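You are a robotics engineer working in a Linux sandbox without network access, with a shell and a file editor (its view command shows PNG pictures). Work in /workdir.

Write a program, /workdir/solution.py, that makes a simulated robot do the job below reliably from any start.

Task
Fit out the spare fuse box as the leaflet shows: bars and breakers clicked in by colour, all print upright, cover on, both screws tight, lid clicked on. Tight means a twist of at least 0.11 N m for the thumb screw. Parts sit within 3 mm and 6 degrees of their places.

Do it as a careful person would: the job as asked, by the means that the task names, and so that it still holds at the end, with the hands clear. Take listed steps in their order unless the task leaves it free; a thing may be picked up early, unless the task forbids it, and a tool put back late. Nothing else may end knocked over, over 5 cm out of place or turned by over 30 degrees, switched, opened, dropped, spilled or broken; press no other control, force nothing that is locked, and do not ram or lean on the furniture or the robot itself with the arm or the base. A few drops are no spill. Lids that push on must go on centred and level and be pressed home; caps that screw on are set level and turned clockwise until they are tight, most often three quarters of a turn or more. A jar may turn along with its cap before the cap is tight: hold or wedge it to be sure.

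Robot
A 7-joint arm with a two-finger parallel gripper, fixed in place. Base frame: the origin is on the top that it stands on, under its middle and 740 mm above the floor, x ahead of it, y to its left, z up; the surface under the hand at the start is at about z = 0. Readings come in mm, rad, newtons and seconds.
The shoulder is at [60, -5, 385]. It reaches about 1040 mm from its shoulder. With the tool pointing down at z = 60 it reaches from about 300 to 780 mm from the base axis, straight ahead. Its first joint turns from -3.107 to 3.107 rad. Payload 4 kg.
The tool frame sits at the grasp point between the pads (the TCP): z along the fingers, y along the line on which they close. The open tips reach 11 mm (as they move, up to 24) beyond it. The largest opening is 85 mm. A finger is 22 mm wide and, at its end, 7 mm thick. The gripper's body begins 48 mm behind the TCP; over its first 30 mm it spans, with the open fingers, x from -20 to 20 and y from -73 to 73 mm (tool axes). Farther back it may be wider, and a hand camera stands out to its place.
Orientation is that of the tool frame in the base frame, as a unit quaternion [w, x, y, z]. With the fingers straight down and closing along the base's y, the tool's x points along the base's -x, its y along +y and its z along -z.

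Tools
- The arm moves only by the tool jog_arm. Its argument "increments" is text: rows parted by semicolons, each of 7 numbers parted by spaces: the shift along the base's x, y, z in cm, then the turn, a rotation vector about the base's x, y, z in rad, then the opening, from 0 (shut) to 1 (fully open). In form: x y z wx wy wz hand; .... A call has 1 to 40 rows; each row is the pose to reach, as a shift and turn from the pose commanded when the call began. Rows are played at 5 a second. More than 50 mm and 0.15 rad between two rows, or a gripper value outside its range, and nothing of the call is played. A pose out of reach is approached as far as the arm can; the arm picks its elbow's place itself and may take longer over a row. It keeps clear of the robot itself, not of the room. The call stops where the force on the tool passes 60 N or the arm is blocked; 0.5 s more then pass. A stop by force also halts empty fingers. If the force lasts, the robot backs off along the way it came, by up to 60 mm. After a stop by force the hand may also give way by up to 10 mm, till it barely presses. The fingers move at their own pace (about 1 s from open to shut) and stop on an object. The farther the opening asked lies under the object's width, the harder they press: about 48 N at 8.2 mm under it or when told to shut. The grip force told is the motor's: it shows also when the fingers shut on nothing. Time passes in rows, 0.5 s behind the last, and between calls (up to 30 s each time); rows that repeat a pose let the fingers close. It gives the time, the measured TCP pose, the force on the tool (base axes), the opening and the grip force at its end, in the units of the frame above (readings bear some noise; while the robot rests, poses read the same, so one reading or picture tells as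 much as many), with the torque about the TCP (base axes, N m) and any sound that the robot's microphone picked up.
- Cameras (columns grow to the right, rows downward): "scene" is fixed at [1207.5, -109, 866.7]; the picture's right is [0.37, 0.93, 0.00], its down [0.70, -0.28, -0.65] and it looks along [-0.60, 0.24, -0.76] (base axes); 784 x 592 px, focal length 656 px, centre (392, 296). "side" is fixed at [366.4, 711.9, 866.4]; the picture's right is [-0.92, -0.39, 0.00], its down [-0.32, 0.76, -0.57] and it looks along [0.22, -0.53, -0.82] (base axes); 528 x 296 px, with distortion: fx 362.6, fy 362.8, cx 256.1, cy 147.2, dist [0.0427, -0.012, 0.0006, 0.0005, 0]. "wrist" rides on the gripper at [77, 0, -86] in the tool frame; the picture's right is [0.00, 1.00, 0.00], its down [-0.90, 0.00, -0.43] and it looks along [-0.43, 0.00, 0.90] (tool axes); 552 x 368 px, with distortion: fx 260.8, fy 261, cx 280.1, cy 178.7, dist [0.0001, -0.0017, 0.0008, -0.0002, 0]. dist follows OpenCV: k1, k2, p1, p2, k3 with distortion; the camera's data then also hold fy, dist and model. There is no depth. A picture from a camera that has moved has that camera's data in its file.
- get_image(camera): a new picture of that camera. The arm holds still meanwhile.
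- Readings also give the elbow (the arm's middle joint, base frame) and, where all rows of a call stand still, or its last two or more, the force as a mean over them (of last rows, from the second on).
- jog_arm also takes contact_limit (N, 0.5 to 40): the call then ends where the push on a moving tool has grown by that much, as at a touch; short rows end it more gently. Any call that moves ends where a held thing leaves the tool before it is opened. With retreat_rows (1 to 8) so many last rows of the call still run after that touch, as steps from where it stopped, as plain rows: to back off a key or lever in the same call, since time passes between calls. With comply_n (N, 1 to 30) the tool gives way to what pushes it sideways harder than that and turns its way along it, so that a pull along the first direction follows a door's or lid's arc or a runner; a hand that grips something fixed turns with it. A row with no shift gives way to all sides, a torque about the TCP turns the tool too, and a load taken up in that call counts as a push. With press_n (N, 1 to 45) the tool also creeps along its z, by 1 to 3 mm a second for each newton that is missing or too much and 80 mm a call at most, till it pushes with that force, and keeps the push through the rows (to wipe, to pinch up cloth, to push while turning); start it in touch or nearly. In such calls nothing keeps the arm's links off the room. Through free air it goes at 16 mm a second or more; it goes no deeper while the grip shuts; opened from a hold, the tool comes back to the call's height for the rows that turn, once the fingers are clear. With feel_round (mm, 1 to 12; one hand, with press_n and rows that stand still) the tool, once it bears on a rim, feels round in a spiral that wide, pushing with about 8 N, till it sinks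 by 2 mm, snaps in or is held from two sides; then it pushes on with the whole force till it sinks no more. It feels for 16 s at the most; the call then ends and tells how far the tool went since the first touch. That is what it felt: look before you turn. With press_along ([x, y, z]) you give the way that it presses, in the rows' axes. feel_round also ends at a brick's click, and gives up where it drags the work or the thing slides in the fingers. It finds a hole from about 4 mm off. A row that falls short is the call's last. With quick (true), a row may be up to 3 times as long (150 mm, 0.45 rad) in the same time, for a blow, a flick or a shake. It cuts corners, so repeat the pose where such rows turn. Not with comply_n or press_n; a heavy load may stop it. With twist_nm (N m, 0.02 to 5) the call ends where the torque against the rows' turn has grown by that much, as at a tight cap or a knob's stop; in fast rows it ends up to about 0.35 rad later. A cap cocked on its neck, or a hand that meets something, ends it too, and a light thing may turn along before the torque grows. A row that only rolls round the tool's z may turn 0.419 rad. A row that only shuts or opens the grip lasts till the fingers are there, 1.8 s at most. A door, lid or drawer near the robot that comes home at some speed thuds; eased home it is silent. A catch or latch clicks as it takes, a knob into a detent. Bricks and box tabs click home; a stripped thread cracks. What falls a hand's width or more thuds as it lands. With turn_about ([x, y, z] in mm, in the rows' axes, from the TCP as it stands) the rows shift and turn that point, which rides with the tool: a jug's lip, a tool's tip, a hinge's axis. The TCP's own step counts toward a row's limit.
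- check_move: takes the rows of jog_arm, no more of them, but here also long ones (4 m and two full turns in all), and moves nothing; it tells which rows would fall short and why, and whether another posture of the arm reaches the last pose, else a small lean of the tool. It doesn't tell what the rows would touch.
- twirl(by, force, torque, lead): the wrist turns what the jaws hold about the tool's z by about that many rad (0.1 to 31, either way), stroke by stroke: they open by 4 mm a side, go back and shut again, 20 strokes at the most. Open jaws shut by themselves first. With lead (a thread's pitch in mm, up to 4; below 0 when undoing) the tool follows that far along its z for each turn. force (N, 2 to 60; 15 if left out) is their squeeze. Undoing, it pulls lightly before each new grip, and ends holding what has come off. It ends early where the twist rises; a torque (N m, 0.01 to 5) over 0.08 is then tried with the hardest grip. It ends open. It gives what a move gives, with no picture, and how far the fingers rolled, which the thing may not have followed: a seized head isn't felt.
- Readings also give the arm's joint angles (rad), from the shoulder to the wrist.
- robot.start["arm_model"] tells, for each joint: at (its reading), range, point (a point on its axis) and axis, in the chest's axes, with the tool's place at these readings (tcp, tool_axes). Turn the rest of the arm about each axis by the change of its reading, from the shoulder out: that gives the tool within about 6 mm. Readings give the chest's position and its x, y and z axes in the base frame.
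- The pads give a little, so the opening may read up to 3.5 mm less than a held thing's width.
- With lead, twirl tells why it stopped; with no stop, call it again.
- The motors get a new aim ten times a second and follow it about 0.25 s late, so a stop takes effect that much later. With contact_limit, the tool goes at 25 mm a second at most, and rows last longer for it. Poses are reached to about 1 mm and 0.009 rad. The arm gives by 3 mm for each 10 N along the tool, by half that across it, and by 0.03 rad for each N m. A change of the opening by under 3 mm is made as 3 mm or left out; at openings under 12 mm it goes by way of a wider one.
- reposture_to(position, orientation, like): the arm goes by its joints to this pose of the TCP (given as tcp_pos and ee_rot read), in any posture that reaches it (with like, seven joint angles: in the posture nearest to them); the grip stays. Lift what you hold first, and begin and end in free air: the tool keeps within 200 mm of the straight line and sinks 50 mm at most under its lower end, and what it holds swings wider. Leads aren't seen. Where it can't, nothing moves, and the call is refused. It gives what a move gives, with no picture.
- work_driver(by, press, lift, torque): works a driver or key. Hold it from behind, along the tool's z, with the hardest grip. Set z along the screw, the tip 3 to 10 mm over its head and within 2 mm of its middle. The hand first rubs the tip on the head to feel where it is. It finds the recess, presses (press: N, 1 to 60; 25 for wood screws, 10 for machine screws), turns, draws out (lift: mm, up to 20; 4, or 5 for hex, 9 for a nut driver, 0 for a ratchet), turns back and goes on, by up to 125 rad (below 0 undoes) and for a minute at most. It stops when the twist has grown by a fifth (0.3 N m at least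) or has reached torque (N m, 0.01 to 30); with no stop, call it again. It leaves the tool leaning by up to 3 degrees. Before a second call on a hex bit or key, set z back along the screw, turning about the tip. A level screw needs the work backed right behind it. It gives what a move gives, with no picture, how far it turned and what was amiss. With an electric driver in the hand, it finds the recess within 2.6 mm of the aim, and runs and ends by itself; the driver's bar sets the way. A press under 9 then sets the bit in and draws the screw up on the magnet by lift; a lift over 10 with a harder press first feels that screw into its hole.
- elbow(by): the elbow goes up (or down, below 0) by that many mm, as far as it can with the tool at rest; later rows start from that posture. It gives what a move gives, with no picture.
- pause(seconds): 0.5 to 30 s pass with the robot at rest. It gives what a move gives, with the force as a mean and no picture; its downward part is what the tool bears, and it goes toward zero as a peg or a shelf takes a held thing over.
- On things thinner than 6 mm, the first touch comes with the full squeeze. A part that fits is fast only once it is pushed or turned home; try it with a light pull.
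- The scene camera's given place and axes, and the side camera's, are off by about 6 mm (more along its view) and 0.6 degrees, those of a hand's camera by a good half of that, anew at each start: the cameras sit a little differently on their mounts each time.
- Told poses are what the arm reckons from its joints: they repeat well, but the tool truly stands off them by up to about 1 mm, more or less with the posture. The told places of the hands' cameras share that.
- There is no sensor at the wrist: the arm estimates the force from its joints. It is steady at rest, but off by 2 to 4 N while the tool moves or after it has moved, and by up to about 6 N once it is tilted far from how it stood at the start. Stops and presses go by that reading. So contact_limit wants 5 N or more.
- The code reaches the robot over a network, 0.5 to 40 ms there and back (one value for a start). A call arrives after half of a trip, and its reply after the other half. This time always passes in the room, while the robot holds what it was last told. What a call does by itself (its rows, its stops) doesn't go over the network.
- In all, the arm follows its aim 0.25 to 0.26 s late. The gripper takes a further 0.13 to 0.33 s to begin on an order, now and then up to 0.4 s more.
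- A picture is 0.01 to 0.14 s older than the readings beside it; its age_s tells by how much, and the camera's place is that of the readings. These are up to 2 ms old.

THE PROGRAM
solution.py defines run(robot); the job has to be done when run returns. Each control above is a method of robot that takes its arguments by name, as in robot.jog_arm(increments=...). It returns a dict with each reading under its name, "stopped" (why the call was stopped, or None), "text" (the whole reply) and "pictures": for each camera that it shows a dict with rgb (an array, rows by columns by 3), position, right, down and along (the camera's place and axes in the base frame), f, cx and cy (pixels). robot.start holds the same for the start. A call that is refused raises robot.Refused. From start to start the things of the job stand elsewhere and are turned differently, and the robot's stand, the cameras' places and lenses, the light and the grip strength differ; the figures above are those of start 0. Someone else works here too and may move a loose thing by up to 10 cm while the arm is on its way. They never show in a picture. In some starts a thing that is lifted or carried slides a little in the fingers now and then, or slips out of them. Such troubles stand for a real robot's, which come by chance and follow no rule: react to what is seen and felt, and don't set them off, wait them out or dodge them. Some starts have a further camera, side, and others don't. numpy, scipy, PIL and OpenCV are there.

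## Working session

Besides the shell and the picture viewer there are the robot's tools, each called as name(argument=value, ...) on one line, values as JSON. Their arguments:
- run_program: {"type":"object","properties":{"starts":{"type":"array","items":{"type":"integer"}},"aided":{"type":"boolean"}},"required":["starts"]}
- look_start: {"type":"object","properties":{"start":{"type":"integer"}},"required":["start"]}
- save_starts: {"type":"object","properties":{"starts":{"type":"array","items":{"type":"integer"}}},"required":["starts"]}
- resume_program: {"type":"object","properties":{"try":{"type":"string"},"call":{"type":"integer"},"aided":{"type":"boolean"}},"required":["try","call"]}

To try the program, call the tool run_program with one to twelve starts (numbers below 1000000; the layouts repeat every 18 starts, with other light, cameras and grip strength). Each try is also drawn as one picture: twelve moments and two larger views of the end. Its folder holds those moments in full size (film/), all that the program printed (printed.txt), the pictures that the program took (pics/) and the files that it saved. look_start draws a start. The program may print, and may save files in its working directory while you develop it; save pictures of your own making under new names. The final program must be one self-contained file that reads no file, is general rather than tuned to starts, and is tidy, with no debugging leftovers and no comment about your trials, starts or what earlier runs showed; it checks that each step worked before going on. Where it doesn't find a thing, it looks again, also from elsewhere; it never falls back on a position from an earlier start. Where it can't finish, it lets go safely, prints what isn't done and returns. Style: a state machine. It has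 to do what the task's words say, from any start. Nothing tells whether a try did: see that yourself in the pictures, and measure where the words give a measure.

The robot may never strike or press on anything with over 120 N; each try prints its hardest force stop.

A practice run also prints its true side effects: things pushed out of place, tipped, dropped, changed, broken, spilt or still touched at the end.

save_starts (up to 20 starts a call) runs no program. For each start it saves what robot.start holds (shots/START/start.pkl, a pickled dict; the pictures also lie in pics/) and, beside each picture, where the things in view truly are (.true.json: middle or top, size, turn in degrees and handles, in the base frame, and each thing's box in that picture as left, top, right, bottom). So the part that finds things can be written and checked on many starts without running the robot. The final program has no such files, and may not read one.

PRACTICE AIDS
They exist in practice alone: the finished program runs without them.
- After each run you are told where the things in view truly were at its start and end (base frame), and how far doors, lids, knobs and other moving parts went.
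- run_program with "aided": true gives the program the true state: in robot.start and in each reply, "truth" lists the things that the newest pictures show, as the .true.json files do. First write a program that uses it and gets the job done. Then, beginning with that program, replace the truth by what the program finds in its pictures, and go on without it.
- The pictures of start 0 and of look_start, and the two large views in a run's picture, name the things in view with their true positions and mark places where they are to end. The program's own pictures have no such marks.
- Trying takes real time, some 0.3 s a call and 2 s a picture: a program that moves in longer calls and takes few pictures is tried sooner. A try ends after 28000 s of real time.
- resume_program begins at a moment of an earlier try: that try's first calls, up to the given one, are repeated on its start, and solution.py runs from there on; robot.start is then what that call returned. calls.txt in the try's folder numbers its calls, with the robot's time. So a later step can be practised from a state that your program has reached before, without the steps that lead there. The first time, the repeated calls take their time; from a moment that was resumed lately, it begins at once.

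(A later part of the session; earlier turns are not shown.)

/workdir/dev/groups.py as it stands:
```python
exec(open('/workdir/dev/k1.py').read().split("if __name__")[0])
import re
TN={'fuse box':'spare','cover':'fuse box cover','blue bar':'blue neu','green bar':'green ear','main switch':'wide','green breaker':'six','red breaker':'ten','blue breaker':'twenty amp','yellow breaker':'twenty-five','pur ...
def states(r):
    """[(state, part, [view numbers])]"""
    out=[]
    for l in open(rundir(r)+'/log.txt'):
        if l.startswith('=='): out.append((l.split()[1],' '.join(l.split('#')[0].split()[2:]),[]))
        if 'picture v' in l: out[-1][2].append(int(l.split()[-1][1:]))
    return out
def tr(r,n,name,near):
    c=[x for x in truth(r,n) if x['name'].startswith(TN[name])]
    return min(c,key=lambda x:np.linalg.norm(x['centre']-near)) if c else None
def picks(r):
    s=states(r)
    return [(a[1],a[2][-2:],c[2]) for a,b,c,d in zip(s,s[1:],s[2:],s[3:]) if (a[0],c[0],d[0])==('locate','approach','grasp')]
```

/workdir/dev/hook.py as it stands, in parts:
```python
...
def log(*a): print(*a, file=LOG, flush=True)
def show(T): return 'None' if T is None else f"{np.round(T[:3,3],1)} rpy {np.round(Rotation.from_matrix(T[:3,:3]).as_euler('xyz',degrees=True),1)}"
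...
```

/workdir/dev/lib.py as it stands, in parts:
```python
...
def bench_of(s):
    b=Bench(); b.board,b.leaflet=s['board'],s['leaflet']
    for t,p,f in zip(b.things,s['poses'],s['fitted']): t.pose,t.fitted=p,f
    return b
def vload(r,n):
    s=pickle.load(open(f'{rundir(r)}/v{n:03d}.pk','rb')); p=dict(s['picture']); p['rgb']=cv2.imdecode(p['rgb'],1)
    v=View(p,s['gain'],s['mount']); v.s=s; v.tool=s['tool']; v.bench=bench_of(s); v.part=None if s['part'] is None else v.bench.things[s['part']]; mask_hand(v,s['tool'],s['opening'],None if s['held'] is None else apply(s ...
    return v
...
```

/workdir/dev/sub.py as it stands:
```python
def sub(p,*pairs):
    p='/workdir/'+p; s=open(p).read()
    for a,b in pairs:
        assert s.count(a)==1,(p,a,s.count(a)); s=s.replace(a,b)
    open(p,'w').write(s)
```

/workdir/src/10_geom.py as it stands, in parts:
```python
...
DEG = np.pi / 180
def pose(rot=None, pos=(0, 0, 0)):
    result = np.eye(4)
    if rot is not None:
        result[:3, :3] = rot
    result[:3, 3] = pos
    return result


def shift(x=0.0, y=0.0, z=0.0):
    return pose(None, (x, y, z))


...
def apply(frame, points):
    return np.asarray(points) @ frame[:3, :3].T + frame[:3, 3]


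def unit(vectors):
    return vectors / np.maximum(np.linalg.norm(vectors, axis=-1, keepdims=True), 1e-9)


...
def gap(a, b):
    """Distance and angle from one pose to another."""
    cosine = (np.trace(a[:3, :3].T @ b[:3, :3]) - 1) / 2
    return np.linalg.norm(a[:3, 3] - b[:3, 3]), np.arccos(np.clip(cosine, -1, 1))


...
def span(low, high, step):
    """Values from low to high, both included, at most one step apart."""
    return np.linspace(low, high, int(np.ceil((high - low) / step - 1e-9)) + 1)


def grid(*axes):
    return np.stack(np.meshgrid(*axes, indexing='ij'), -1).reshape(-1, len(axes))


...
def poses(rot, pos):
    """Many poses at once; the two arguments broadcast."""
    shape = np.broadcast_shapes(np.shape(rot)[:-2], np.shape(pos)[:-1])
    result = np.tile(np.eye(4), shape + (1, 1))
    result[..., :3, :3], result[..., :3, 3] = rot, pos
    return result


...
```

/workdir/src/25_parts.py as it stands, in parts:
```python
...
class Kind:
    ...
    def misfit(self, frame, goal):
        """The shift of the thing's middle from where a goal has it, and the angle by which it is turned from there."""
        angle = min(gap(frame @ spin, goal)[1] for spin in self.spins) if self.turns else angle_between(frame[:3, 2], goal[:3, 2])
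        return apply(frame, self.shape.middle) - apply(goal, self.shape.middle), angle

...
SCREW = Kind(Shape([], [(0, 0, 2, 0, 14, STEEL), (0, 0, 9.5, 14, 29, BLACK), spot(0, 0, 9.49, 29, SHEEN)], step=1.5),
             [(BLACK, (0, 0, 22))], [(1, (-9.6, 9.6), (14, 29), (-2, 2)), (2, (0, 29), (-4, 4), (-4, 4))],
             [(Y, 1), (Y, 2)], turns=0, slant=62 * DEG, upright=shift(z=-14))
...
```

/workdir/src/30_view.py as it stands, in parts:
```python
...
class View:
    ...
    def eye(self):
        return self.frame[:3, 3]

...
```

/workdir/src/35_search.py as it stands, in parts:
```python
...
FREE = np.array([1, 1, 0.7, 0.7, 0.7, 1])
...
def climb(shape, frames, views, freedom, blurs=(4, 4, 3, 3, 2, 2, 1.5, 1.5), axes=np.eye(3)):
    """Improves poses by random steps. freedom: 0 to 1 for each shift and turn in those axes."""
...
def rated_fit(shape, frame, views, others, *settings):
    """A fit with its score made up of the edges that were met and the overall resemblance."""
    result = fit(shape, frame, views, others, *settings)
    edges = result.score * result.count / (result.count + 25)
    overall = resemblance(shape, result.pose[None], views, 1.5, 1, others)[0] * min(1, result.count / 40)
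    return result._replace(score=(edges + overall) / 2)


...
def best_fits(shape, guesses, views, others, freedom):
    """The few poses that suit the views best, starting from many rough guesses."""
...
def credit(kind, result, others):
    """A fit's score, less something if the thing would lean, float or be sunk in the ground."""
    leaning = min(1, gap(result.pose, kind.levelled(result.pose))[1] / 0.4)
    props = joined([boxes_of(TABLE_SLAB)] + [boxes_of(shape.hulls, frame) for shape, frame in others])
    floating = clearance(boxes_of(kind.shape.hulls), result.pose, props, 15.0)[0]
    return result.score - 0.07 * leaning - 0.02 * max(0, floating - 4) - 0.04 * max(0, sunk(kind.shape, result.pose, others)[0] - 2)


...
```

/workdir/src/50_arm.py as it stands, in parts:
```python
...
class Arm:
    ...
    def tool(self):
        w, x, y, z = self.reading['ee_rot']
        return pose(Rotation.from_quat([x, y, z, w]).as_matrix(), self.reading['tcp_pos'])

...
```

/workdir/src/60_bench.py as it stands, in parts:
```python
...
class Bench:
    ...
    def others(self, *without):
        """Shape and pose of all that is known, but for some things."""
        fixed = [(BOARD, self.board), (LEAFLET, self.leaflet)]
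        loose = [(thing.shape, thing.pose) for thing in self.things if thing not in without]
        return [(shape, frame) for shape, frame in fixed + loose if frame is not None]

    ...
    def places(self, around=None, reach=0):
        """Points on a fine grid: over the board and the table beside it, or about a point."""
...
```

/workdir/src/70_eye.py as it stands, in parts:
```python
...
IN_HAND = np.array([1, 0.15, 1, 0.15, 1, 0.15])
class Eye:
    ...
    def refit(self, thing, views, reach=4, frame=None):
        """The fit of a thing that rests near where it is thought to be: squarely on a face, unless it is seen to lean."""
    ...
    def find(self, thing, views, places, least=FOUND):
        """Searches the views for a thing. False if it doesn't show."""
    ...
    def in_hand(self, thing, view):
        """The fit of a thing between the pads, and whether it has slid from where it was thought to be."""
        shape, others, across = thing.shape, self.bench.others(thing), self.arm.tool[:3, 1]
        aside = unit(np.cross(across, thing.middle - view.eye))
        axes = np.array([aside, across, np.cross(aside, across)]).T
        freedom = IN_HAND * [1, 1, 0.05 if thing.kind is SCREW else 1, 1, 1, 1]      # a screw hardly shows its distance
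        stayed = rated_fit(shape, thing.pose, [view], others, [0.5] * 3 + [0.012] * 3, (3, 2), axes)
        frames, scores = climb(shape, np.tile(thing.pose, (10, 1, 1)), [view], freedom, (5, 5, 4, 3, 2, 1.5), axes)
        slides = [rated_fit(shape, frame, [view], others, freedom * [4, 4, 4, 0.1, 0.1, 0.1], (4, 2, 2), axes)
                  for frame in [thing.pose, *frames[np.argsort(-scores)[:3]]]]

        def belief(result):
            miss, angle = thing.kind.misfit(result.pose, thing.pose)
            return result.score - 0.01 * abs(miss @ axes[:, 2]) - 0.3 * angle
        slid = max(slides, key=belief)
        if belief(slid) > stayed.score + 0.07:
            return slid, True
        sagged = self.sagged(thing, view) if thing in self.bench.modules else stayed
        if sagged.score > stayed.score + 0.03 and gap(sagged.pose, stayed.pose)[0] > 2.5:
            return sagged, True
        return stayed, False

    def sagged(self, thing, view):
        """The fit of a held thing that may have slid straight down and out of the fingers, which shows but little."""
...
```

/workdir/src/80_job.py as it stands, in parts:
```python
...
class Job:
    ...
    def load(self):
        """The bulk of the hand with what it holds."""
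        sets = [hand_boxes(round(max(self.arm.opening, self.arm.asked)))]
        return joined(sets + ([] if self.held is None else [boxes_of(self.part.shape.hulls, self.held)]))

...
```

```bash
cd /workdir; export OMP_NUM_THREADS=1 OPENBLAS_NUM_THREADS=1; cat dev/k1.py | head -20; cat > dev/g9.py <<'E'
exec(open('/workdir/dev/groups.py').read())
import types
want=sys.argv[1]
for d in sorted(glob.glob('/workdir/runs/02[6-9]*')+glob.glob('/workdir/runs/030*')):
    r=d.split('/')[-1]
    if not glob.glob(d+'/log.txt'): continue
    for st,name,ks in states(r):
        if name!=want or st not in('grasp','bring','set_down','seat'): continue
        for k in ks:
            v=vload(r,k); p=v.part
            if v.s['held'] is None: continue
            p.pose=v.tool@v.s['gripped']; x=tr(r,k,name,p.middle)
            if not x or 'centre' not in x: continue
            e=Eye.__new__(Eye); e.bench=v.bench; e.arm=types.SimpleNamespace(tool=v.tool); R=v.tool[:3,:3]
            res,slid=e.in_hand(p,v); o=v.bench.others(p)
            f=lambda q:'%s t%.0f s%.2f'%(np.round((apply(q.pose,p.shape.middle)-x['centre'])@R,1),np.arccos(min(1,q.pose[2,2]))/DEG,q.score)
            sag=e.sagged(p,v)
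            st0=rated_fit(p.shape,p.pose,[v],o,[.5]*3+[.012]*3,(3,2),R)
            print(r,k,st,'T%s'%x.get('tilt'),'prior',np.round((p.middle-x['centre'])@R,1),'| res',f(res),'SLID'*slid,'| stay',f(st0),'| sag',f(sag),flush=True)
E
python3 dev/g9.py lid 2>&1 | sed 's/  */ /g; s/\[ /[/g; s/ \]/]/g'
```

```text
exec(open('/workdir/dev/lib.py').read())
KINDS={'box':BOX,'cover':COVER,'green':BREAKERS[GREEN],'red':BREAKERS[RED],'blue':BREAKERS[BLUE],'yellow':BREAKERS[YELLOW],'purple':BREAKERS[PURPLE]}
def truth(r,n):
    t=pickle.load(open(f'{rundir(r)}/v{n:03d}.pk','rb'))['truth']; return t['things'] if isinstance(t,dict) else t
def true_mount(r,ns):
    vs=[vload(r,n) for n in ns]; mount=vs[-1].told; mount=inverse(vs[-1].told)@vs[-1].frame
    items=[]
    for v,n in zip(vs,ns):
        for x in truth(r,n):
            k=KINDS.get(NAMES.get(x['name']))
            if k and not x['tilt'] and x['foot_top_z'][0]<11: items.append((v,k.shape,shift(*x['centre'][:2],10)@turn(Z,x['yaw']*DEG)))
    for reach in (6,3,2):
        for v in vs: v.frame=v.told@mount
        os_=[(Outline(s,T,v,[o for o in v.bench.others() if o[0] is not s],reach+1),T) for v,s,T in items]
        for width in np.array([.7,.5,.35,.35])*reach:
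            A=np.eye(6)*1e-6; b=np.zeros(6)
            for o,T in os_:
                if not len(o.points): continue
                c=o.view.told@mount; m,w=o.misses(T,width,c); S=-o.slopes(T,c[:3,3],c)@np.kron(np.eye(2),c[:3,:3]); A+=(S.T*w)@S; b+=(S.T*w)@m
            s=1.3*np.linalg.solve(A,b); mount=mount@pose(rotation(s[3:]),s[:3])
026_start0 239 grasp T0 prior [-0.6 0.3 -0.3] | res [-0.6 0.3 -1.] t0 s0.49 | stay [-0.6 0.3 -1.] t0 s0.49 | sag [-0.6 0.3 -1.2] t0 s0.49
026_start0 240 bring T1 prior [-0.3 0.2 -0.9] | res [-0.9 0.7 -1.5] t0 s0.54 | stay [-0.9 0.7 -1.5] t0 s0.54 | sag [-0.7 0.6 -2.2] t0 s0.56
026_start0 241 bring T1 prior [0.1 -0.1 -0.4] | res [-0.7 0.1 -1.2] t0 s0.55 | stay [-0.7 0.1 -1.2] t0 s0.55 | sag [-0.6 0.2 -1.6] t0 s0.55
026_start0 242 seat T1 prior [-0.8 0.1 -1.3] | res [-1.3 0.4 -2.1] t0 s0.63 | stay [-1.3 0.4 -2.1] t0 s0.63 | sag [-1.3 0.4 -2.3] t0 s0.63
026_start10 166 grasp T0 prior [0.1 -0.3 0.9] | res [0.1 -0.8 1.3] t0 s0.50 | stay [0.1 -0.8 1.3] t0 s0.50 | sag [0.1 -0.8 1.7] t0 s0.51
026_start10 167 bring T0 prior [0.5 -0.3 0.8] | res [1.2 -0.6 1.5] t0 s0.53 | stay [1.2 -0.6 1.5] t0 s0.53 | sag [1.1 -0.6 1.9] t0 s0.55
026_start10 168 bring T0 prior [0.3 0.2 0.9] | res [0.9 0.2 1.4] t0 s0.60 | stay [0.9 0.2 1.4] t0 s0.60 | sag [0.8 0.1 1.6] t0 s0.60
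026_start14 148 grasp T0 prior [1. -0.8 -0.5] | res [0.9 -0. -1.] t1 s0.58 | stay [0.9 -0. -1.] t1 s0.58 | sag [1. -0. -1.3] t1 s0.59
026_start14 149 bring T1 prior [0. -0.2 -0.7] | res [0.1 0.3 -1.2] t0 s0.56 | stay [0.1 0.3 -1.2] t0 s0.56 | sag [0.1 0.3 -1.5] t1 s0.55
026_start14 150 bring T0 prior [0.6 -0.4 -1.] | res [0.5 0.1 -1.6] t0 s0.59 | stay [0.5 0.1 -1.6] t0 s0.59 | sag [0.5 0.1 -2.] t0 s0.59
026_start14 151 seat T0 prior [0.3 -0.3 -1.4] | res [0.1 0.5 -2.] t0 s0.62 | stay [0.1 0.5 -2.] t0 s0.62 | sag [0.1 0.5 -2.3] t0 s0.62
026_start3 192 grasp T0 prior [1.7 0.4 1.3] | res [2.1 0.8 1.] t0 s0.49 | stay [2.1 0.8 1.] t0 s0.49 | sag [2.1 0.8 0.7] t0 s0.50
026_start3 193 bring T0 prior [0.9 0.5 1.] | res [0.9 0.8 0.7] t0 s0.59 | stay [0.9 0.8 0.7] t0 s0.59 | sag [0.9 0.8 0.6] t0 s0.59
026_start3 194 bring T0 prior [1. 0.4 0.9] | res [1. 0.8 1.] t0 s0.61 | stay [1. 0.8 1.] t0 s0.61 | sag [1. 0.8 1.1] t0 s0.62
026_start3 195 seat T0 prior [1.9 0.2 0.9] | res [2.2 0.6 0.7] t0 s0.61 | stay [2.2 0.6 0.7] t0 s0.61 | sag [2.2 0.6 0.7] t0 s0.60
026_start4 159 grasp T0 prior [0.3 0. -1.3] | res [0.4 -0.7 -1.2] t0 s0.48 | stay [0.4 -0.7 -1.2] t0 s0.48 | sag [0.4 -0.7 -1.1] t0 s0.49
026_start4 160 bring T0 prior [1.5 0.4 -1.] | res [1.9 -0.1 -0.9] t0 s0.48 | stay [1.9 -0.1 -0.9] t0 s0.48 | sag [1.9 -0.1 -0.8] t0 s0.48
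026_start4 161 bring T0 prior [1.6 0.9 -0.8] | res [1.4 0.1 -0.7] t0 s0.48 | stay [1.4 0.1 -0.7] t0 s0.48 | sag [1.5 0. -0.6] t0 s0.47
026_start4 162 seat T0 prior [1.5 0.8 -1.1] | res [-2.3 -0.3 -1.] t0 s0.66 SLID | stay [1.4 -0.2 -0.9] t0 s0.54 | sag [1.4 -0.2 -0.9] t0 s0.54
027_start12 209 grasp T0 prior [0.7 -0. -0.3] | res [0.3 0.1 0.3] t0 s0.45 | stay [0.3 0.1 0.3] t0 s0.45 | sag [0.3 0.1 0.8] t0 s0.46
027_start12 210 bring T0 prior [1.3 0.4 0.2] | res [1.2 0.8 0.9] t1 s0.46 | stay [1.2 0.8 0.9] t1 s0.46 | sag [1.2 0.7 1.1] t1 s0.47
027_start12 211 bring T0 prior [1. 0.6 0.2] | res [1. 0.8 0.9] t0 s0.48 | stay [1. 0.8 0.9] t0 s0.48 | sag [0.9 0.7 1.1] t0 s0.48
027_start12 212 seat T0 prior [1.3 0.5 -0.3] | res [1.1 0.5 0.4] t0 s0.51 | stay [1.1 0.5 0.4] t0 s0.51 | sag [1.1 0.5 0.5] t0 s0.50
027_start13 167 grasp T0 prior [1.6 0.6 0.1] | res [1.8 1.7 0.3] t0 s0.52 | stay [1.8 1.7 0.3] t0 s0.52 | sag [1.6 1.9 1.3] t0 s0.56
027_start13 168 bring T1 prior [1.7 0.3 -0.4] | res [1.6 1.5 0.] t1 s0.54 | stay [1.6 1.5 0.] t1 s0.54 | sag [1.6 1.5 0.4] t0 s0.55
027_start13 169 bring T0 prior [2.2 -0.2 -0.3] | res [2.1 1. 0.2] t0 s0.61 | stay [2.1 1. 0.2] t0 s0.61 | sag [2. 1. 0.4] t0 s0.62
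027_start13 170 seat T1 prior [2. 0.2 0.4] | res [2. 1.5 0.6] t1 s0.56 | stay [2. 1.5 0.6] t1 s0.56 | sag [1.6 0.1 5.9] t1 s0.58
027_start15 179 grasp T0 prior [-0.9 -0.2 -0.4] | res [-1.2 0.3 -0.2] t0 s0.54 | stay [-1.2 0.3 -0.2] t0 s0.54 | sag [-1.2 0.3 -0.1] t0 s0.53
027_start15 180 bring T0 prior [-0.4 -0.1 -0.2] | res [-0.5 0.1 0.3] t0 s0.53 | stay [-0.5 0.1 0.3] t0 s0.53 | sag [-0.5 0.1 0.7] t0 s0.54
027_start15 181 bring T0 prior [-1. -0.4 -0.6] | res [-1.3 -0.1 -0.2] t0 s0.56 | stay [-1.3 -0.1 -0.2] t0 s0.56 | sag [-1.3 -0.1 0.] t0 s0.57
027_start15 182 seat T0 prior [-1. 0.3 -0.6] | res [-1.2 0.8 -0.3] t0 s0.56 | stay [-1.2 0.8 -0.3] t0 s0.56 | sag [-1.5 -0.6 5.1] t0 s0.60
027_start16 179 grasp T0 prior [-0.4 0.8 0.1] | res [-0.6 0.3 0.5] t0 s0.58 | stay [-0.6 0.3 0.5] t0 s0.58 | sag [-0.5 0.4 1.] t1 s0.59
027_start16 180 bring T0 prior [-0.3 -0.7 0.3] | res [-0.5 -0.9 0.6] t0 s0.53 | stay [-0.5 -0.9 0.6] t0 s0.53 | sag [-0.5 -0.9 0.7] t0 s0.53
027_start16 181 bring T1 prior [-0.5 -0.6 0.] | res [-0.7 -0.7 0.3] t0 s0.61 | stay [-0.7 -0.7 0.3] t0 s0.61 | sag [-0.6 -0.7 1.2] t1 s0.61
027_start16 182 seat T0 prior [-0.2 -0.2 0.3] | res [-0.6 -0.3 0.7] t0 s0.63 | stay [-0.6 -0.3 0.7] t0 s0.63 | sag [-0.5 -0.2 1.5] t1 s0.64
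027_start5 141 grasp T0 prior [-0.8 -0.7 -0.1] | res [-0.4 -1.5 0.5] t0 s0.49 | stay [-0.4 -1.5 0.5] t0 s0.49 | sag [-0.5 -1.4 1.1] t0 s0.51
027_start5 142 bring T1 prior [-0.3 -0.4 -0.4] | res [0.1 -0.9 0.1] t0 s0.55 | stay [0.1 -0.9 0.1] t0 s0.55 | sag [0.1 -0.9 0.3] t0 s0.56
027_start5 143 bring T0 prior [-0.9 -0. 0.1] | res [-0.6 -0.4 0.7] t0 s0.58 | stay [-0.6 -0.4 0.7] t0 s0.58 | sag [-0.6 -0.4 1.] t0 s0.59
027_start5 144 seat T0 prior [-0.4 -0.6 -0.7] | res [-0.1 -1.2 0.1] t0 s0.59 | stay [-0.1 -1.2 0.1] t0 s0.59 | sag [-0.1 -1.1 0.5] t0 s0.60
027_start7 208 grasp T0 prior [-1.4 -0.1 -0.8] | res [-1.2 0.5 -0.4] t0 s0.45 | stay [-1.2 0.5 -0.4] t0 s0.45 | sag [-1.3 0.5 -0.] t0 s0.46
027_start7 218 grasp T0 prior [1.3 0.7 -0.7] | res [1.6 0.4 -0.4] t0 s0.47 | stay [1.6 0.4 -0.4] t0 s0.47 | sag [1.7 0.5 0.4] t0 s0.50
027_start7 219 bring T0 prior [0.8 0.3 0.3] | res [0.2 0.2 0.5] t0 s0.45 | stay [0.2 0.2 0.5] t0 s0.45 | sag [0.3 0.2 0.8] t0 s0.44
027_start7 220 bring T0 prior [-0.7 0.4 -0.7] | res [-1.2 0.3 -0.4] t0 s0.50 | stay [-1.2 0.3 -0.4] t0 s0.50 | sag [-1.1 0.3 0.2] t1 s0.51
028_start18 188 grasp T0 prior [0.5 0.7 -0.7] | res [-0.2 0.3 -0.2] t0 s0.55 | stay [-0.2 0.3 -0.2] t0 s0.55 | sag [-0.2 0.3 -0.1] t0 s0.56
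028_start18 189 bring T0 prior [-0.8 -0.8 -0.5] | res [-0.3 -0.1 -0.1] t0 s0.60 | stay [-0.3 -0.1 -0.1] t0 s0.60 | sag [-0.4 -0.1 0.] t0 s0.60
028_start18 190 bring T1 prior [-0.8 -0.7 -0.3] | res [-0.5 0. -0.3] t0 s0.62 | stay [-0.5 0. -0.3] t0 s0.62 | sag [-0.5 0. -0.3] t0 s0.62
028_start18 191 seat T0 prior [-0.3 -1. -0.6] | res [0.1 -0.6 -0.3] t0 s0.65 | stay [0.1 -0.6 -0.3] t0 s0.65 | sag [0.1 -0.6 -0.2] t0 s0.65
028_start19 170 grasp T0 prior [1.4 0.8 -2.3] | res [0.1 0.1 0.4] t1 s0.55 SLID | stay [0.7 0.8 -2.4] t0 s0.39 | sag [0.7 0.1 0.5] t1 s0.52
028_start19 171 bring T1 prior [-0.3 -0.1 1.3] | res [-0.4 0.2 1.2] t1 s0.52 | stay [-0.4 0.2 1.2] t1 s0.52 | sag [-0.3 0.2 1.1] t1 s0.52
028_start19 172 bring T1 prior [-0.2 -0.8 0.3] | res [-0.3 -0.5 0.2] t0 s0.60 | stay [-0.3 -0.5 0.2] t0 s0.60 | sag [-0.3 -0.5 0.1] t0 s0.59
028_start19 173 seat T0 prior [-0.4 0. 1.4] | res [-0.6 0.1 1.] t0 s0.63 | stay [-0.6 0.1 1.] t0 s0.63 | sag [-0.6 0.1 0.9] t0 s0.63
028_start21 187 grasp T0 prior [-0.1 0.1 -0.5] | res [-0.5 -0.2 0.1] t0 s0.57 | stay [-0.5 -0.2 0.1] t0 s0.57 | sag [-0.5 -0.2 1.] t1 s0.58
028_start21 188 bring T0 prior [-0.9 -0.4 -1.1] | res [-0.9 -0.6 -0.6] t0 s0.57 | stay [-0.9 -0.6 -0.6] t0 s0.57 | sag [-0.9 -0.6 -0.3] t0 s0.54
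028_start21 189 bring T0 prior [-0.5 -0.2 -1.1] | res [-0.4 -1. -0.2] t0 s0.61 | stay [-0.4 -1. -0.2] t0 s0.61 | sag [-0.4 -1. 0.1] t0 s0.61
028_start21 190 seat T0 prior [-0. 0.3 -0.9] | res [-0.1 -0.4 -0.2] t0 s0.63 | stay [-0.1 -0.4 -0.2] t0 s0.63 | sag [-0.1 -0.4 0.4] t1 s0.65
028_start26 164 grasp T0 prior [0.3 0. 0.2] | res [0.3 0.6 0.5] t0 s0.48 | stay [0.3 0.6 0.5] t0 s0.48 | sag [0.2 0.7 0.8] t1 s0.50
028_start26 165 bring T1 prior [0.2 0.1 0.5] | res [0.3 0.9 0.8] t1 s0.52 | stay [0.3 0.9 0.8] t1 s0.52 | sag [0.3 0.9 1.] t1 s0.52
028_start26 166 bring T1 prior [0.1 0.2 -0.3] | res [0.1 0.8 0.2] t0 s0.57 | stay [0.1 0.8 0.2] t0 s0.57 | sag [0.1 0.8 0.5] t0 s0.57
028_start26 167 seat T0 prior [0.3 -0. -0.6] | res [0.3 0.6 -0.] t0 s0.57 | stay [0.3 0.6 -0.] t0 s0.57 | sag [0.2 0.7 1.] t1 s0.59
028_start29 170 grasp T0 prior [-0.5 0.5 -0.] | res [-0.6 1.5 0.3] t0 s0.55 | stay [-0.6 1.5 0.3] t0 s0.55 | sag [-0.7 1.5 0.4] t0 s0.55
028_start29 171 bring T0 prior [-0.4 0.3 -0.5] | res [0.2 1.1 -0.5] t0 s0.61 | stay [0.2 1.1 -0.5] t0 s0.61 | sag [0.1 1.2 -0.5] t0 s0.61
028_start29 172 bring T1 prior [-0.9 0.7 0.2] | res [-0.3 1.5 0.1] t0 s0.60 | stay [-0.3 1.5 0.1] t0 s0.60 | sag [-0.4 1.5 0.] t0 s0.60
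028_start29 173 seat T0 prior [-0.7 -0. -0.4] | res [-0.1 1.1 -0.4] t0 s0.64 | stay [-0.1 1.1 -0.4] t0 s0.64 | sag [-0.1 1.1 -0.4] t0 s0.64
028_start35 168 grasp T0 prior [-0.5 0.6 -0.3] | res [-0.1 0.9 0.7] t0 s0.57 | stay [-0.1 0.9 0.7] t0 s0.57 | sag [-0.4 1. 1.3] t0 s0.58
028_start35 169 bring T0 prior [-0.6 0.6 -1.] | res [-0.3 1. -0.5] t0 s0.59 | stay [-0.3 1. -0.5] t0 s0.59 | sag [-0.3 1.1 -0.3] t1 s0.60
028_start35 170 bring T1 prior [-0.2 0.4 -1.1] | res [0.1 0.5 -0.3] t1 s0.69 | stay [0.1 0.5 -0.3] t1 s0.69 | sag [0.1 0.6 0.] t1 s0.70
028_start35 171 seat T0 prior [-0.6 -0.3 -1.1] | res [-0.3 -0. -0.5] t0 s0.68 | stay [-0.3 -0. -0.5] t0 s0.68 | sag [-0.2 0. 0.4] t1 s0.69
029_start40 200 grasp T0 prior [2.7 -0.5 -0.4] | res [2.6 0.2 0.4] t0 s0.45 | stay [2.6 0.2 0.4] t0 s0.45 | sag [2.6 0.2 1.] t0 s0.46
029_start40 201 bring T0 prior [0.8 -0.2 0.1] | res [0.3 -0. 0.3] t1 s0.43 | stay [0.3 -0. 0.3] t1 s0.43 | sag [0.9 -0.3 1.3] t0 s0.41
029_start40 202 bring T1 prior [1.4 -0.7 -0.6] | res [1.4 -0.8 0.3] t1 s0.46 | stay [1.4 -0.8 0.3] t1 s0.46 | sag [1.4 -0.8 0.5] t1 s0.47
029_start40 203 seat T0 prior [1.4 -0.6 -0.] | res [-2.9 -0.9 0.6] t0 s0.62 SLID | stay [1.1 -0.9 0.5] t0 s0.49 | sag [1.1 -0.9 0.5] t0 s0.49
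029_start41 141 grasp T0 prior [0.9 0.1 -0.2] | res [0.5 0.5 0.3] t0 s0.51 | stay [0.5 0.5 0.3] t0 s0.51 | sag [0.5 0.5 0.8] t0 s0.53
029_start41 142 bring T0 prior [1.9 0.1 -2.3] | res [0.8 0.8 0.8] t1 s0.60 SLID | stay [1. -0.1 -2.2] t0 s0.45 | sag [0.9 0.8 0.8] t0 s0.59
029_start41 143 bring T0 prior [0.4 0.7 0.8] | res [0.5 0.4 0.9] t0 s0.60 | stay [0.5 0.4 0.9] t0 s0.60 | sag [0.5 0.4 0.9] t0 s0.60
029_start41 144 seat T0 prior [0.4 0.3 1.] | res [0.3 0.4 1.1] t0 s0.63 | stay [0.3 0.4 1.1] t0 s0.63 | sag [0.3 0.4 1.] t0 s0.63
029_start43 180 grasp T0 prior [-0.6 0.4 -0.5] | res [-1. -0.4 0.3] t0 s0.48 | stay [-1. -0.4 0.3] t0 s0.48 | sag [-1. -0.4 0.7] t0 s0.50
029_start43 181 bring T0 prior [0.1 -0.7 0.] | res [-0.3 -1.1 0.6] t0 s0.54 | stay [-0.3 -1.1 0.6] t0 s0.54 | sag [-0.3 -1.1 0.7] t0 s0.54
029_start43 182 bring T0 prior [0.1 -0.1 0.] | res [-0.2 -1. 0.7] t0 s0.59 | stay [-0.2 -1. 0.7] t0 s0.59 | sag [-0.2 -1. 0.9] t0 s0.59
029_start43 183 seat T0 prior [0.9 -0.5 -0.1] | res [1. -1. 0.6] t1 s0.55 | stay [1. -1. 0.6] t1 s0.55 | sag [1. -1. 0.8] t1 s0.55
029_start45 244 grasp T0 prior [0.8 -0. 0.5] | res [1.4 -1. 0.4] t0 s0.53 | stay [1.4 -1. 0.4] t0 s0.53 | sag [1.5 -0.9 -0.5] t0 s0.52
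029_start45 245 bring T0 prior [0.7 0.2 -0.] | res [1.1 0.5 0.2] t0 s0.57 | stay [1.1 0.5 0.2] t0 s0.57 | sag [0.9 0.4 0.4] t0 s0.56
029_start45 246 bring T0 prior [0.7 0.7 0.1] | res [1.3 0.5 0.1] t0 s0.56 | stay [1.3 0.5 0.1] t0 s0.56 | sag [1.1 0.5 0.] t0 s0.55
029_start45 247 seat T1 prior [0.5 0. 1.] | res [1.1 -0.2 0.9] t1 s0.56 | stay [1.1 -0.2 0.9] t1 s0.56 | sag [1.1 -0.2 0.7] t1 s0.56
029_start46 163 grasp T0 prior [0.1 -0.6 0.] | res [0. -0.3 0.5] t0 s0.51 | stay [0. -0.3 0.5] t0 s0.51 | sag [-0. -0.3 0.7] t0 s0.51
029_start46 164 bring T0 prior [-0.2 -0.3 -0.1] | res [-0.1 0. 0.2] t0 s0.50 | stay [-0.1 0. 0.2] t0 s0.50 | sag [-0.1 0. 0.3] t0 s0.51
029_start46 165 bring T0 prior [0.1 0.3 -0.1] | res [0.2 0.4 0.2] t0 s0.54 | stay [0.2 0.4 0.2] t0 s0.54 | sag [0.2 0.4 0.7] t0 s0.55
029_start46 166 seat T0 prior [0.1 0.1 -0.7] | res [0.1 0.4 -0.2] t0 s0.55 | stay [0.1 0.4 -0.2] t0 s0.55 | sag [0.4 0.4 0.5] t1 s0.56
029_start48 169 grasp T0 prior [-0.3 0.1 0.6] | res [-0.3 0.6 0.6] t0 s0.59 | stay [-0.3 0.6 0.6] t0 s0.59 | sag [-0.3 0.6 0.9] t0 s0.59
029_start48 170 bring T0 prior [-1. 0.1 0.3] | res [-0.8 0.4 -0.] t0 s0.55 | stay [-0.8 0.4 -0.] t0 s0.55 | sag [-0.8 0.3 0.4] t1 s0.55
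029_start48 171 bring T0 prior [-0.3 -0.4 0.3] | res [-0.2 0.3 0.1] t0 s0.56 | stay [-0.2 0.3 0.1] t0 s0.56 | sag [-0.2 0.3 0.1] t0 s0.57
029_start48 172 seat T0 prior [-0.8 -0.4 0.1] | res [-0.9 0.1 -0.4] t0 s0.63 | stay [-0.9 0.1 -0.4] t0 s0.63 | sag [-0.9 0.1 -0.4] t0 s0.62
029_start50 161 grasp T0 prior [-0.9 -0.3 -0.] | res [-1.2 0.4 -0.2] t0 s0.50 | stay [-1.2 0.4 -0.2] t0 s0.50 | sag [-1.1 0.4 -0.3] t0 s0.50
029_start50 162 bring T0 prior [-0.8 0.3 -0.1] | res [-0.4 1. -0.3] t0 s0.56 | stay [-0.4 1. -0.3] t0 s0.56 | sag [-0.4 1. -0.3] t0 s0.56
029_start50 163 bring T0 prior [-0.4 -0.4 -0.] | res [-0.2 0.4 -0.] t0 s0.58 | stay [-0.2 0.4 -0.] t0 s0.58 | sag [-0.2 0.4 0.] t0 s0.57
029_start50 164 seat T0 prior [-0.8 -0.5 0.5] | res [-1.6 0.1 0.4] t1 s0.62 | stay [-1.6 0.1 0.4] t1 s0.62 | sag [-1.6 0.1 0.4] t1 s0.62
030_start45 88 grasp T0 prior [-0.8 0.6 -0.5] | res [-1.1 0.6 -0.1] t0 s0.36 | stay [-1.1 0.6 -0.1] t0 s0.36 | sag [-1.1 0.6 0.] t0 s0.36
030_start45 89 bring T1 prior [-4.6 0.5 -9.6] | res [0.8 0.7 -0.1] t1 s0.50 SLID | stay [-4.3 0.6 -9.8] t1 s0.12 | sag [-3.1 1. 0.] t1 s0.38
030_start45 90 bring T7 prior [3.4 0.8 5.2] | res [3. 0.8 5.2] t0 s0.44 | stay [3. 0.8 5.2] t0 s0.44 | sag [3.1 0.9 4.9] t0 s0.45
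030_start45 91 seat T5 prior [3. -0. 5.4] | res [2.8 -0. 5.3] t1 s0.36 | stay [2.8 -0. 5.3] t1 s0.36 | sag [2.5 -0.5 3.5] t0 s0.38
```

```bash
cd /workdir; export OMP_NUM_THREADS=1 OPENBLAS_NUM_THREADS=1; cat dev/g4.py; cat > dev/g10.py <<'E'
exec(open('/workdir/dev/groups.py').read())
# collect in-hand cases: (run, view, name, state, prior error)
out=[]
for d in sorted(glob.glob('/workdir/runs/02[6-9]*')+glob.glob('/workdir/runs/03*')):
    r=d.split('/')[-1]
    if not glob.glob(d+'/log.txt'): continue
    for st,name,ks in states(r):
        if name not in TN or st not in('grasp','bring','set_down'): continue
        for k in ks:
            s=pickle.load(open(f'{d}/v{k:03d}.pk','rb'))
            if s['held'] is None or not s['truth']: continue
            b=bench_of(s); p=b.things[s['part']]; p.pose=s['tool']@s['gripped']; x=tr(r,k,name,p.middle)
            if not x or 'centre' not in x: continue
            R=s['tool'][:3,:3]
            out.append((r,k,name,st,(x['centre']-p.middle)@R,x.get('tilt'),np.arccos(min(1,p.pose[2,2]))/DEG,-R[2]))
pickle.dump(out,open('/workdir/dev/ihcases.pk','wb')); print(len(out))
for o in out:
    if np.linalg.norm(o[4])>3.2 or abs(o[5]-o[6])>3: print(o[0],o[1],o[2],o[3],np.round(o[4],1),o[5],round(o[6]),'g',np.round(o[7],1))
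E
python3 dev/g10.py | sed 's/  */ /g; s/\[ /[/g; s/ \]/]/g'
```

```text
exec(open('/workdir/dev/groups.py').read())
# true slides in the hand between consecutive pictures
for d in sorted(glob.glob('/workdir/runs/02[6-9]_*')):
    r=d.split('/')[-1]; prev=None
    for st,name,ks in states(r):
        for k in ks:
            s=pickle.load(open(f'{d}/v{k:03d}.pk','rb'))
            if name not in TN or st not in('approach','grasp','bring','set_down','seat'): prev=None; continue
            b=bench_of(s); p=b.things[s['part']]; x=[x for x in truth(r,k) if x['name'].startswith(TN[name]) and 'centre' in x]
            if not x: continue
            x=min(x,key=lambda x:np.linalg.norm(x['centre']-p.middle)); loc=apply(inverse(s['tool']),x['centre'])
            if st!='approach' and prev is not None and np.linalg.norm((loc-prev[0])[::2])>1.9:
                print(r[4:],k,st,name,'slid',(loc-prev[0]).round(1),'down',(-s['tool'][2,:3]).round(2),'before',(-prev[2][2,:3]).round(2),'tilt',prev[1],x['tilt'])
            prev=(loc,x['tilt'],s['tool'])
1278
026_start0 15 blue bar grasp [1. -0.6 3.5] 90 90 g [0. -0. 1.]
026_start0 19 blue bar set_down [0.7 -0.1 1.3] 96 90 g [0. -0. 1.]
026_start0 25 blue bar grasp [-2. 0.3 3.3] 90 90 g [-0. 0. 1.]
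026_start0 26 blue bar set_down [-1.4 -0.3 4.1] 90 90 g [-0. -0. 1.]
026_start0 33 blue bar set_down [0.6 0. 3.7] 0 0 g [0.6 0. 0.8]
026_start0 39 blue bar grasp [-0.2 -0.8 3.4] 0 0 g [-0. 0. 1.]
026_start0 67 green bar grasp [-0.9 -0.1 4.4] 0 0 g [0. -0. 1.]
026_start0 68 green bar bring [-0.3 0.2 6.9] 0 0 g [0. -0. 1.]
026_start0 69 green bar bring [-0.2 0.2 6.3] 0 0 g [0. 0. 1.]
026_start0 73 green bar set_down [-0.4 0.2 7.3] 1 0 g [-0. 0. 1.]
026_start0 79 green bar grasp [-0.5 -0.6 4.9] 0 0 g [0. 0. 1.]
026_start0 80 green bar bring [-0.9 0.1 4.9] 0 0 g [0. -0. 1.]
026_start0 81 green bar bring [-0.8 0.3 4.9] 0 0 g [0. -0. 1.]
026_start0 88 main switch grasp [0.9 -0.2 3.1] 90 90 g [-0. 0. 1.]
026_start0 96 main switch set_down [-2.1 -0. 2.8] 0 0 g [0.9 -0. 0.5]
026_start0 157 purple breaker bring [1.5 -0.5 6.1] 1 1 g [-0. -0. 1.]
026_start0 158 purple breaker bring [-1.1 0.3 0.4] 6 0 g [0.1 -0. 1.]
026_start0 199 left screw bring [-0.8 0.3 1.6] 5 0 g [-0.8 0. 0.6]
026_start0 208 right screw grasp [2.6 -0.5 0.2] 0 19 g [0.3 -0. 0.9]
026_start0 209 right screw bring [2.5 0.4 -0.2] 18 0 g [0. -0. 1.]
026_start0 210 right screw bring [2.5 -0. 0.4] 19 1 g [0. 0. 1.]
026_start0 211 right screw bring [4.5 0.4 -1.2] 36 0 g [0. -0. 1.]
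026_start0 212 right screw bring [4.4 -0.5 -0.7] 36 0 g [0. 0. 1.]
026_start0 230 right screw bring [2.1 0.3 3.] 3 0 g [0.8 -0. 0.5]
026_start10 31 green bar grasp [-1.5 -0.3 -0.9] 125 116 g [0.2 -0.1 1.]
026_start10 32 green bar set_down [-1.4 0. -0.4] 99 90 g [-0.3 -0. 1.]
026_start10 55 main switch set_down [2.7 -0.1 1.7] 6 1 g [-0.7 -0. 0.7]
026_start10 139 left screw bring [-1.3 0.3 0.1] 4 0 g [-0.6 0. 0.8]
026_start10 157 right screw bring [-1.8 0.2 0.1] 8 0 g [-0.8 0. 0.6]
026_start14 15 blue bar grasp [0.2 -0.3 3.5] 57 57 g [-0.7 0.1 0.7]
026_start14 16 blue bar set_down [-0.3 -0.3 3.3] 1 0 g [0.3 -0. 1.]
026_start14 22 blue bar grasp [0.3 -0.1 3.8] 0 0 g [0. 0. 1.]
026_start14 23 blue bar bring [0.6 -0.3 3.6] 1 1 g [0. 0. 1.]
026_start14 24 blue bar bring [1.1 -0.2 3.3] 1 1 g [0. 0. 1.]
026_start14 31 green bar grasp [0.3 -0.3 3.5] 90 90 g [-0.7 -0. 0.7]
026_start14 32 green bar set_down [0.3 -0.6 3.8] 0 0 g [0.7 0. 0.7]
026_start14 38 green bar grasp [-0.5 0.3 3.9] 0 0 g [-0. 0. 1.]
026_start14 39 green bar bring [-0.8 -0.1 3.7] 0 1 g [0. 0. 1.]
026_start14 40 green bar bring [-0.3 -0. 3.5] 0 0 g [0. -0. 1.]
026_start14 108 cover grasp [-1.7 0.4 3.] 0 0 g [-0.3 -0. 1.]
026_start14 109 cover bring [-1.5 0.4 3.2] 0 0 g [-0.3 0. 1.]
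026_start14 111 cover bring [-1.5 0.7 3.3] 0 0 g [-0.3 0. 1.]
026_start3 29 blue bar grasp [-1.9 0.6 2.6] 0 0 g [-0. 0. 1.]
026_start3 52 green bar grasp [1.8 -0.2 3.1] 0 0 g [-0. -0. 1.]
026_start3 53 green bar bring [0.9 1.2 3.2] 1 0 g [0. 0. 1.]
026_start3 170 right screw grasp [4.4 1.7 -11.] 90 23 g [0.5 -0.1 0.9]
026_start3 171 right screw bring [4.5 1.6 -11.] 112 0 g [0.1 0. 1.]
026_start3 172 right screw bring [4.6 1.7 -11.] 111 0 g [0.1 0. 1.]
026_start3 181 right screw grasp [3.8 -0.2 -6.5] 91 0 g [-0. -0. 1.]
026_start3 182 right screw bring [4.6 0.5 -5.2] 91 0 g [-0. 0. 1.]
026_start3 183 right screw bring [4. 0.2 -6.1] 91 0 g [-0. 0. 1.]
026_start4 15 blue bar grasp [-1. -0.6 2.3] 127 122 g [-0.2 -0. 1.]
026_start4 16 blue bar set_down [-2.5 0.2 1.9] 94 90 g [-0.7 -0. 0.7]
026_start4 29 blue bar grasp [0.2 -0.4 3.7] 0 0 g [-0. -0. 1.]
026_start4 46 green bar bring [0.2 -0.5 3.5] 1 1 g [0. 0. 1.]
027_start12 23 blue bar set_down [-1.2 -0.5 4.] 2 0 g [0.7 0. 0.7]
027_start12 118 blue breaker bring [1.2 0.3 7.2] 0 0 g [0. -0. 1.]
027_start12 127 yellow breaker bring [1.4 -0.1 3.9] 0 0 g [-0. 0. 1.]
027_start13 155 right screw bring [-0.8 -0.7 -1.6] 5 0 g [0.3 -0. 0.9]
027_start16 67 green breaker bring [0.4 -0.1 4.8] 0 0 g [-0. 0. 1.]
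027_start5 24 blue bar bring [-0.9 0.1 0.1] 5 0 g [0.1 -0. 1.]
027_start7 160 left screw bring [0.2 -2.1 0.3] 5 0 g [0.5 -0. 0.9]
028_start18 93 green breaker grasp [0.3 0.1 3.3] 1 0 g [0. 0. 1.]
028_start18 94 green breaker bring [-0.2 -0.9 3.2] 1 0 g [-0. 0. 1.]
028_start18 95 green breaker bring [-0.5 -0.9 3.2] 1 0 g [-0. 0. 1.]
028_start18 96 green breaker bring [-0.7 -0.9 3.8] 1 0 g [-0. 0. 1.]
028_start18 97 green breaker bring [-0.4 -0.9 3.9] 1 0 g [-0. 0. 1.]
028_start21 94 red breaker bring [0.1 -0.1 4.8] 1 1 g [-0. 0. 1.]
028_start21 113 yellow breaker bring [-0.5 0.3 3.3] 1 1 g [-0. -0. 1.]
028_start21 115 yellow breaker bring [-0.5 0.2 3.4] 1 1 g [-0. -0. 1.]
028_start21 123 purple breaker bring [-0. 0.6 6.9] 1 0 g [-0. 0. 1.]
028_start26 31 green bar grasp [1.3 -0.1 1.4] 86 90 g [0.5 -0. 0.9]
028_start26 64 green breaker bring [-0. -0.1 5.6] 0 0 g [-0. 0. 1.]
028_start35 27 blue bar bring [-0.7 -0.4 4.5] 0 0 g [0. -0. 1.]
029_start40 45 green bar grasp [-2.7 0.8 2.4] 0 0 g [-0. -0. 1.]
029_start41 38 green bar grasp [0.3 -0.1 3.2] 0 0 g [-0. -0. 1.]
029_start41 40 green bar bring [0.4 -0.1 3.3] 0 0 g [0. -0. 1.]
029_start42 16 blue bar set_down [0.8 -0.4 1.] 4 1 g [-0.7 -0. 0.7]
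029_start45 16 blue bar set_down [0.4 0.3 1.9] 93 90 g [-0. -0. 1.]
029_start46 130 left screw bring [-0.4 -0.3 -1.5] 4 0 g [-0.7 0. 0.8]
029_start50 35 green bar grasp [2.2 0.5 4.9] 89 90 g [0.5 0. 0.9]
029_start50 60 main switch grasp [-1.6 0.9 1.8] 86 90 g [-0.5 -0. 0.9]
029_start50 69 main switch bring [-1.1 0.4 4.3] 0 0 g [-0. -0. 1.]
030_start45 89 lid bring [4.6 -0.5 9.6] 1 1 g [0.4 -0. 0.9]
030_start45 90 lid bring [-3.4 -0.8 -5.2] 7 0 g [0.5 0. 0.9]
```

```bash
cd /workdir; export OMP_NUM_THREADS=1 OPENBLAS_NUM_THREADS=1; cat > dev/g11.py <<'E'
exec(open('/workdir/dev/groups.py').read())
import types
def new_in_hand(self, thing, view):
    shape, others, across = thing.shape, self.bench.others(thing), self.arm.tool[:3, 1]
    aside = unit(np.cross(across, thing.middle - view.eye))
    axes = np.array([aside, across, np.cross(aside, across)]).T
    freedom = IN_HAND * [1, 1, 0.05 if thing.kind is SCREW else 1, 1, 1, 1]
    stayed = rated_fit(shape, thing.pose, [view], others, [0.5] * 3 + [0.012] * 3, (3, 2), axes)
    down = unit(across * across[2] - Z)
    sunken = [shift(*way * down) @ thing.pose for way in ((0,) if thing.kind is SCREW else (0, 4, 8, 12))]
    frames, scores = climb(shape, np.array((sunken[:1] * 6 + sunken * 4)[:14]), [view], freedom, (5, 5, 4, 3, 2, 1.5), axes)
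    slides = [rated_fit(shape, frame, [view], others, freedom * [4, 4, 4, 0.1, 0.1, 0.1], (4, 2, 2), axes)
              for frame in [*sunken, *frames[np.argsort(-scores)[:3]]]]
    def belief(result):
        miss, angle = thing.kind.misfit(result.pose, thing.pose)
        return result.score - 0.01 * abs(miss @ axes[:, 2]) - 0.3 * angle
    slid = max(slides, key=belief)
    if belief(slid) > stayed.score + 0.07:
        return slid, True
    sagged = self.sagged(thing, view) if thing in self.bench.modules else stayed
    if sagged.score > stayed.score + 0.03 and gap(sagged.pose, stayed.pose)[0] > 2.5:
        return sagged, True
    return stayed, False
cases=pickle.load(open('/workdir/dev/ihcases.pk','rb')); half=int(sys.argv[1]); out=[]
for r,k,name,st,err,tt,te,g in cases[half::2]:
    v=vload(r,k); p=v.part; p.pose=v.tool@v.s['gripped']; x=tr(r,k,name,p.middle); R=v.tool[:3,:3]
    e=Eye.__new__(Eye); e.bench=v.bench; e.arm=types.SimpleNamespace(tool=v.tool)
    f=lambda q:np.r_[(apply(q[0].pose,p.shape.middle)-x['centre'])@R,np.arccos(min(1,q[0].pose[2,2]))/DEG-tt,q[0].score,q[1]]
    out.append((r,k,name,st,err,f(e.in_hand(p,v)),f(new_in_hand(e,p,v))))
pickle.dump(out,open(f'/tmp/g11_{half}.pk','wb'))
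E
time (python3 dev/g11.py 0 & python3 dev/g11.py 1; wait)
```

```text
real	3m51.545s
user	7m28.179s
sys	0m2.344s
```

```bash
cd /workdir; cat > dev/g12.py <<'E'
import pickle,numpy as np
np.set_printoptions(precision=1,suppress=True)
o=sum((pickle.load(open(f'/tmp/g11_{h}.pk','rb')) for h in (0,1)),[]); o.sort(key=lambda x:x[:2])
A=np.array([x[5] for x in o]); B=np.array([x[6] for x in o])
for n,M in(('old',A),('new',B)):
    d=np.linalg.norm(M[:,:3],axis=1); print(n,len(d),'mean',d.mean().round(2),'>3',(d>3).sum(),'>4',(d>4).sum(),'>6',(d>6).sum(),'tilt>3',(abs(M[:,3])>3).sum(),'slid',M[:,5].sum())
for x in o:
    if np.linalg.norm(x[5][:4]-x[6][:4])>1.5: print(x[0],x[1],x[2],x[3],x[4],'old',x[5][:4],round(x[5][4],2),'new',x[6][:4],round(x[6][4],2))
E
python3 dev/g12.py | sed 's/  */ /g; s/\[ /[/g; s/ \]/]/g'
```

```text
old 1278 mean 1.48 >3 53 >4 19 >6 7 tilt>3 35 slid 78.0
new 1278 mean 1.48 >3 52 >4 18 >6 7 tilt>3 40 slid 77.0
026_start3 46 green bar set_down [0.1 -0.9 2.7] old [-4.2 1.6 2.3 9.7] 0.64 new [-0.3 0.8 -2.7 -0.5] 0.4
027_start15 166 right screw bring [-0.8 0.4 -0.2] old [-1.2 -0.2 -0.9 1.3] 0.61 new [-1.6 -0.2 -0.9 3.9] 0.63
027_start16 165 right screw grasp [-0.1 0.5 0.] old [0.4 0.1 0.2 -0.2] 0.37 new [0.9 0.5 1.1 4.8] 0.48
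027_start5 23 blue bar bring [0.1 0.3 1.] old [0.7 -0.1 -0.1 -0.4] 0.51 new [1.2 -0.3 0.2 3.3] 0.61
028_start21 23 blue bar set_down [-1.4 -0.5 0.4] old [-1.1 0.7 -0.3 0.4] 0.51 new [-1. 0.6 0.1 4.9] 0.59
028_start21 46 green bar set_down [-1.1 0.3 -0.5] old [-0.6 -0.1 0.3 8.9] 0.55 new [-1. 0.4 0.7 7.3] 0.54
029_start45 23 blue bar set_down [1.9 -0.6 2.] old [1.3 -0.3 2.3 -0.8] 0.46 new [2.3 0. 2.5 4.4] 0.44
029_start45 144 left screw bring [-0.6 -0.1 2.3] old [2.6 0. -0.5 2.8] 0.71 new [2.4 0.1 -0.9 0.6] 0.69
030_start45 31 left screw bring [-0. -0.2 1.4] old [2.8 0.2 1.1 7.5] 0.75 new [2.2 -0.2 0.5 3.3] 0.72
030_start45 89 lid bring [4.6 -0.5 9.6] old [0.8 0.8 -0.2 -0.7] 0.5 new [0.5 0.9 -0.6 1.1] 0.51
```

```bash
cd /workdir; export OMP_NUM_THREADS=1 OPENBLAS_NUM_THREADS=1; cat dev/sub.py; python3 - <<'E'
import sys; sys.path.insert(0,'dev')
from sub import sub
sub('src/70_eye.py',("""        frames, scores = climb(shape, np.tile(thing.pose, (10, 1, 1)), [view], freedom, (5, 5, 4, 3, 2, 1.5), axes)
""","""        down = unit(across * across[2] - Z)
        lower = [shift(*way * down) @ thing.pose for way in ((0,) if thing.kind is SCREW else (0, 4, 8, 12))]
        frames, scores = climb(shape, np.array([thing.pose] * 8 + lower * 2), [view], freedom, (5, 5, 4, 3, 2, 1.5), axes)
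"""),("for frame in [thing.pose, *frames[np.argsort(-scores)[:3]]]]","for frame in [*lower, *frames[np.argsort(-scores)[:3]]]]"))
E
cat > dev/g13.py <<'E'
exec(open('/workdir/dev/groups.py').read())
import types
r='030_start45'; vs=[vload(r,k) for k in (92,93)]; b=vs[-1].bench; p=b.lid
x=tr(r,93,'lid',p.middle); print(x)
e=Eye.__new__(Eye); e.bench=b; e.refuted=[]
goal=b.box.pose@p.place; o=b.others(p)
f=lambda q:'%s %s s%.2f credit %.2f'%(np.round(apply(q.pose,p.shape.middle)-x['centre'],1),show(q.pose),q.score,credit(p.kind,q,o))
p.pose=goal; print('refit',f(e.refit(p,vs)))
g=poses(np.eye(3),grid(span(-12,12,3),span(-12,12,3),(0,6)))@goal
t=time.time()
for q in best_fits(p.shape,g,vs,o,FREE): print(f(q))
print(time.time()-t)
print(e.find(p,vs,b.places(p.middle,130)),show(p.pose))
E
python3 dev/g13.py; grep -c "== poke" runs/02[6-9]*/log.txt | tr '\n' ' '; grep -h "== poke" runs/02[6-9]*/log.txt | awk '{print $3,$4}' | sed 's/#.*//' | sort | uniq -c
```

```text
def sub(p,*pairs):
    p='/workdir/'+p; s=open(p).read()
    for a,b in pairs:
        assert s.count(a)==1,(p,a,s.count(a)); s=s.replace(a,b)
    open(p,'w').write(s)
{'name': 'smoked lid', 'centre': [620.0, 21.0, 91.0], 'size': [141.0, 60.0, 20.0], 'yaw': 135.0, 'tilt': 2, 'foot_top_z': [79.0, 104.0]}
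refit [-0.3 -1.  -2.1] [619.67  20.03  78.91] rpy [  0.    -0.02 135.73] s0.64 credit 0.52
[ 0.3 -0.9 -0.2] [620.07  20.48  80.82] rpy [ -0.43  -2.66 134.95] s0.65 credit 0.47
0.16576933860778809
True [619.94  20.4   80.47] rpy [ -0.23  -2.54 134.97]
runs/026_start0/log.txt:0 runs/026_start10/log.txt:0 runs/026_start14/log.txt:0 runs/026_start3/log.txt:0 runs/026_start4/log.txt:0 runs/026_start6/log.txt:0 runs/027_start11/log.txt:0 runs/027_start12/log.txt:0 runs/027_start13/log.txt:0 runs/027_start15/log.txt:0 runs/027_start16/log.txt:0 runs/027_start5/log.txt:0 runs/027_start7/log.txt:0 runs/027_start8/log.txt:0 runs/028_start18/log.txt:0 runs/028_start19/log.txt:0 runs/028_start21/log.txt:0 runs/028_start22/log.txt:0 runs/028_start24/log.txt:0 runs/028_start26/log.txt:0 runs/028_start29/log.txt:0 runs/028_start35/log.txt:0 runs/029_start40/log.txt:0 runs/029_start41/log.txt:0 runs/029_start42/log.txt:0 runs/029_start43/log.txt:0 runs/029_start45/log.txt:0 runs/029_start46/log.txt:0 runs/029_start48/log.txt:0 runs/029_start50/log.txt:0 
```

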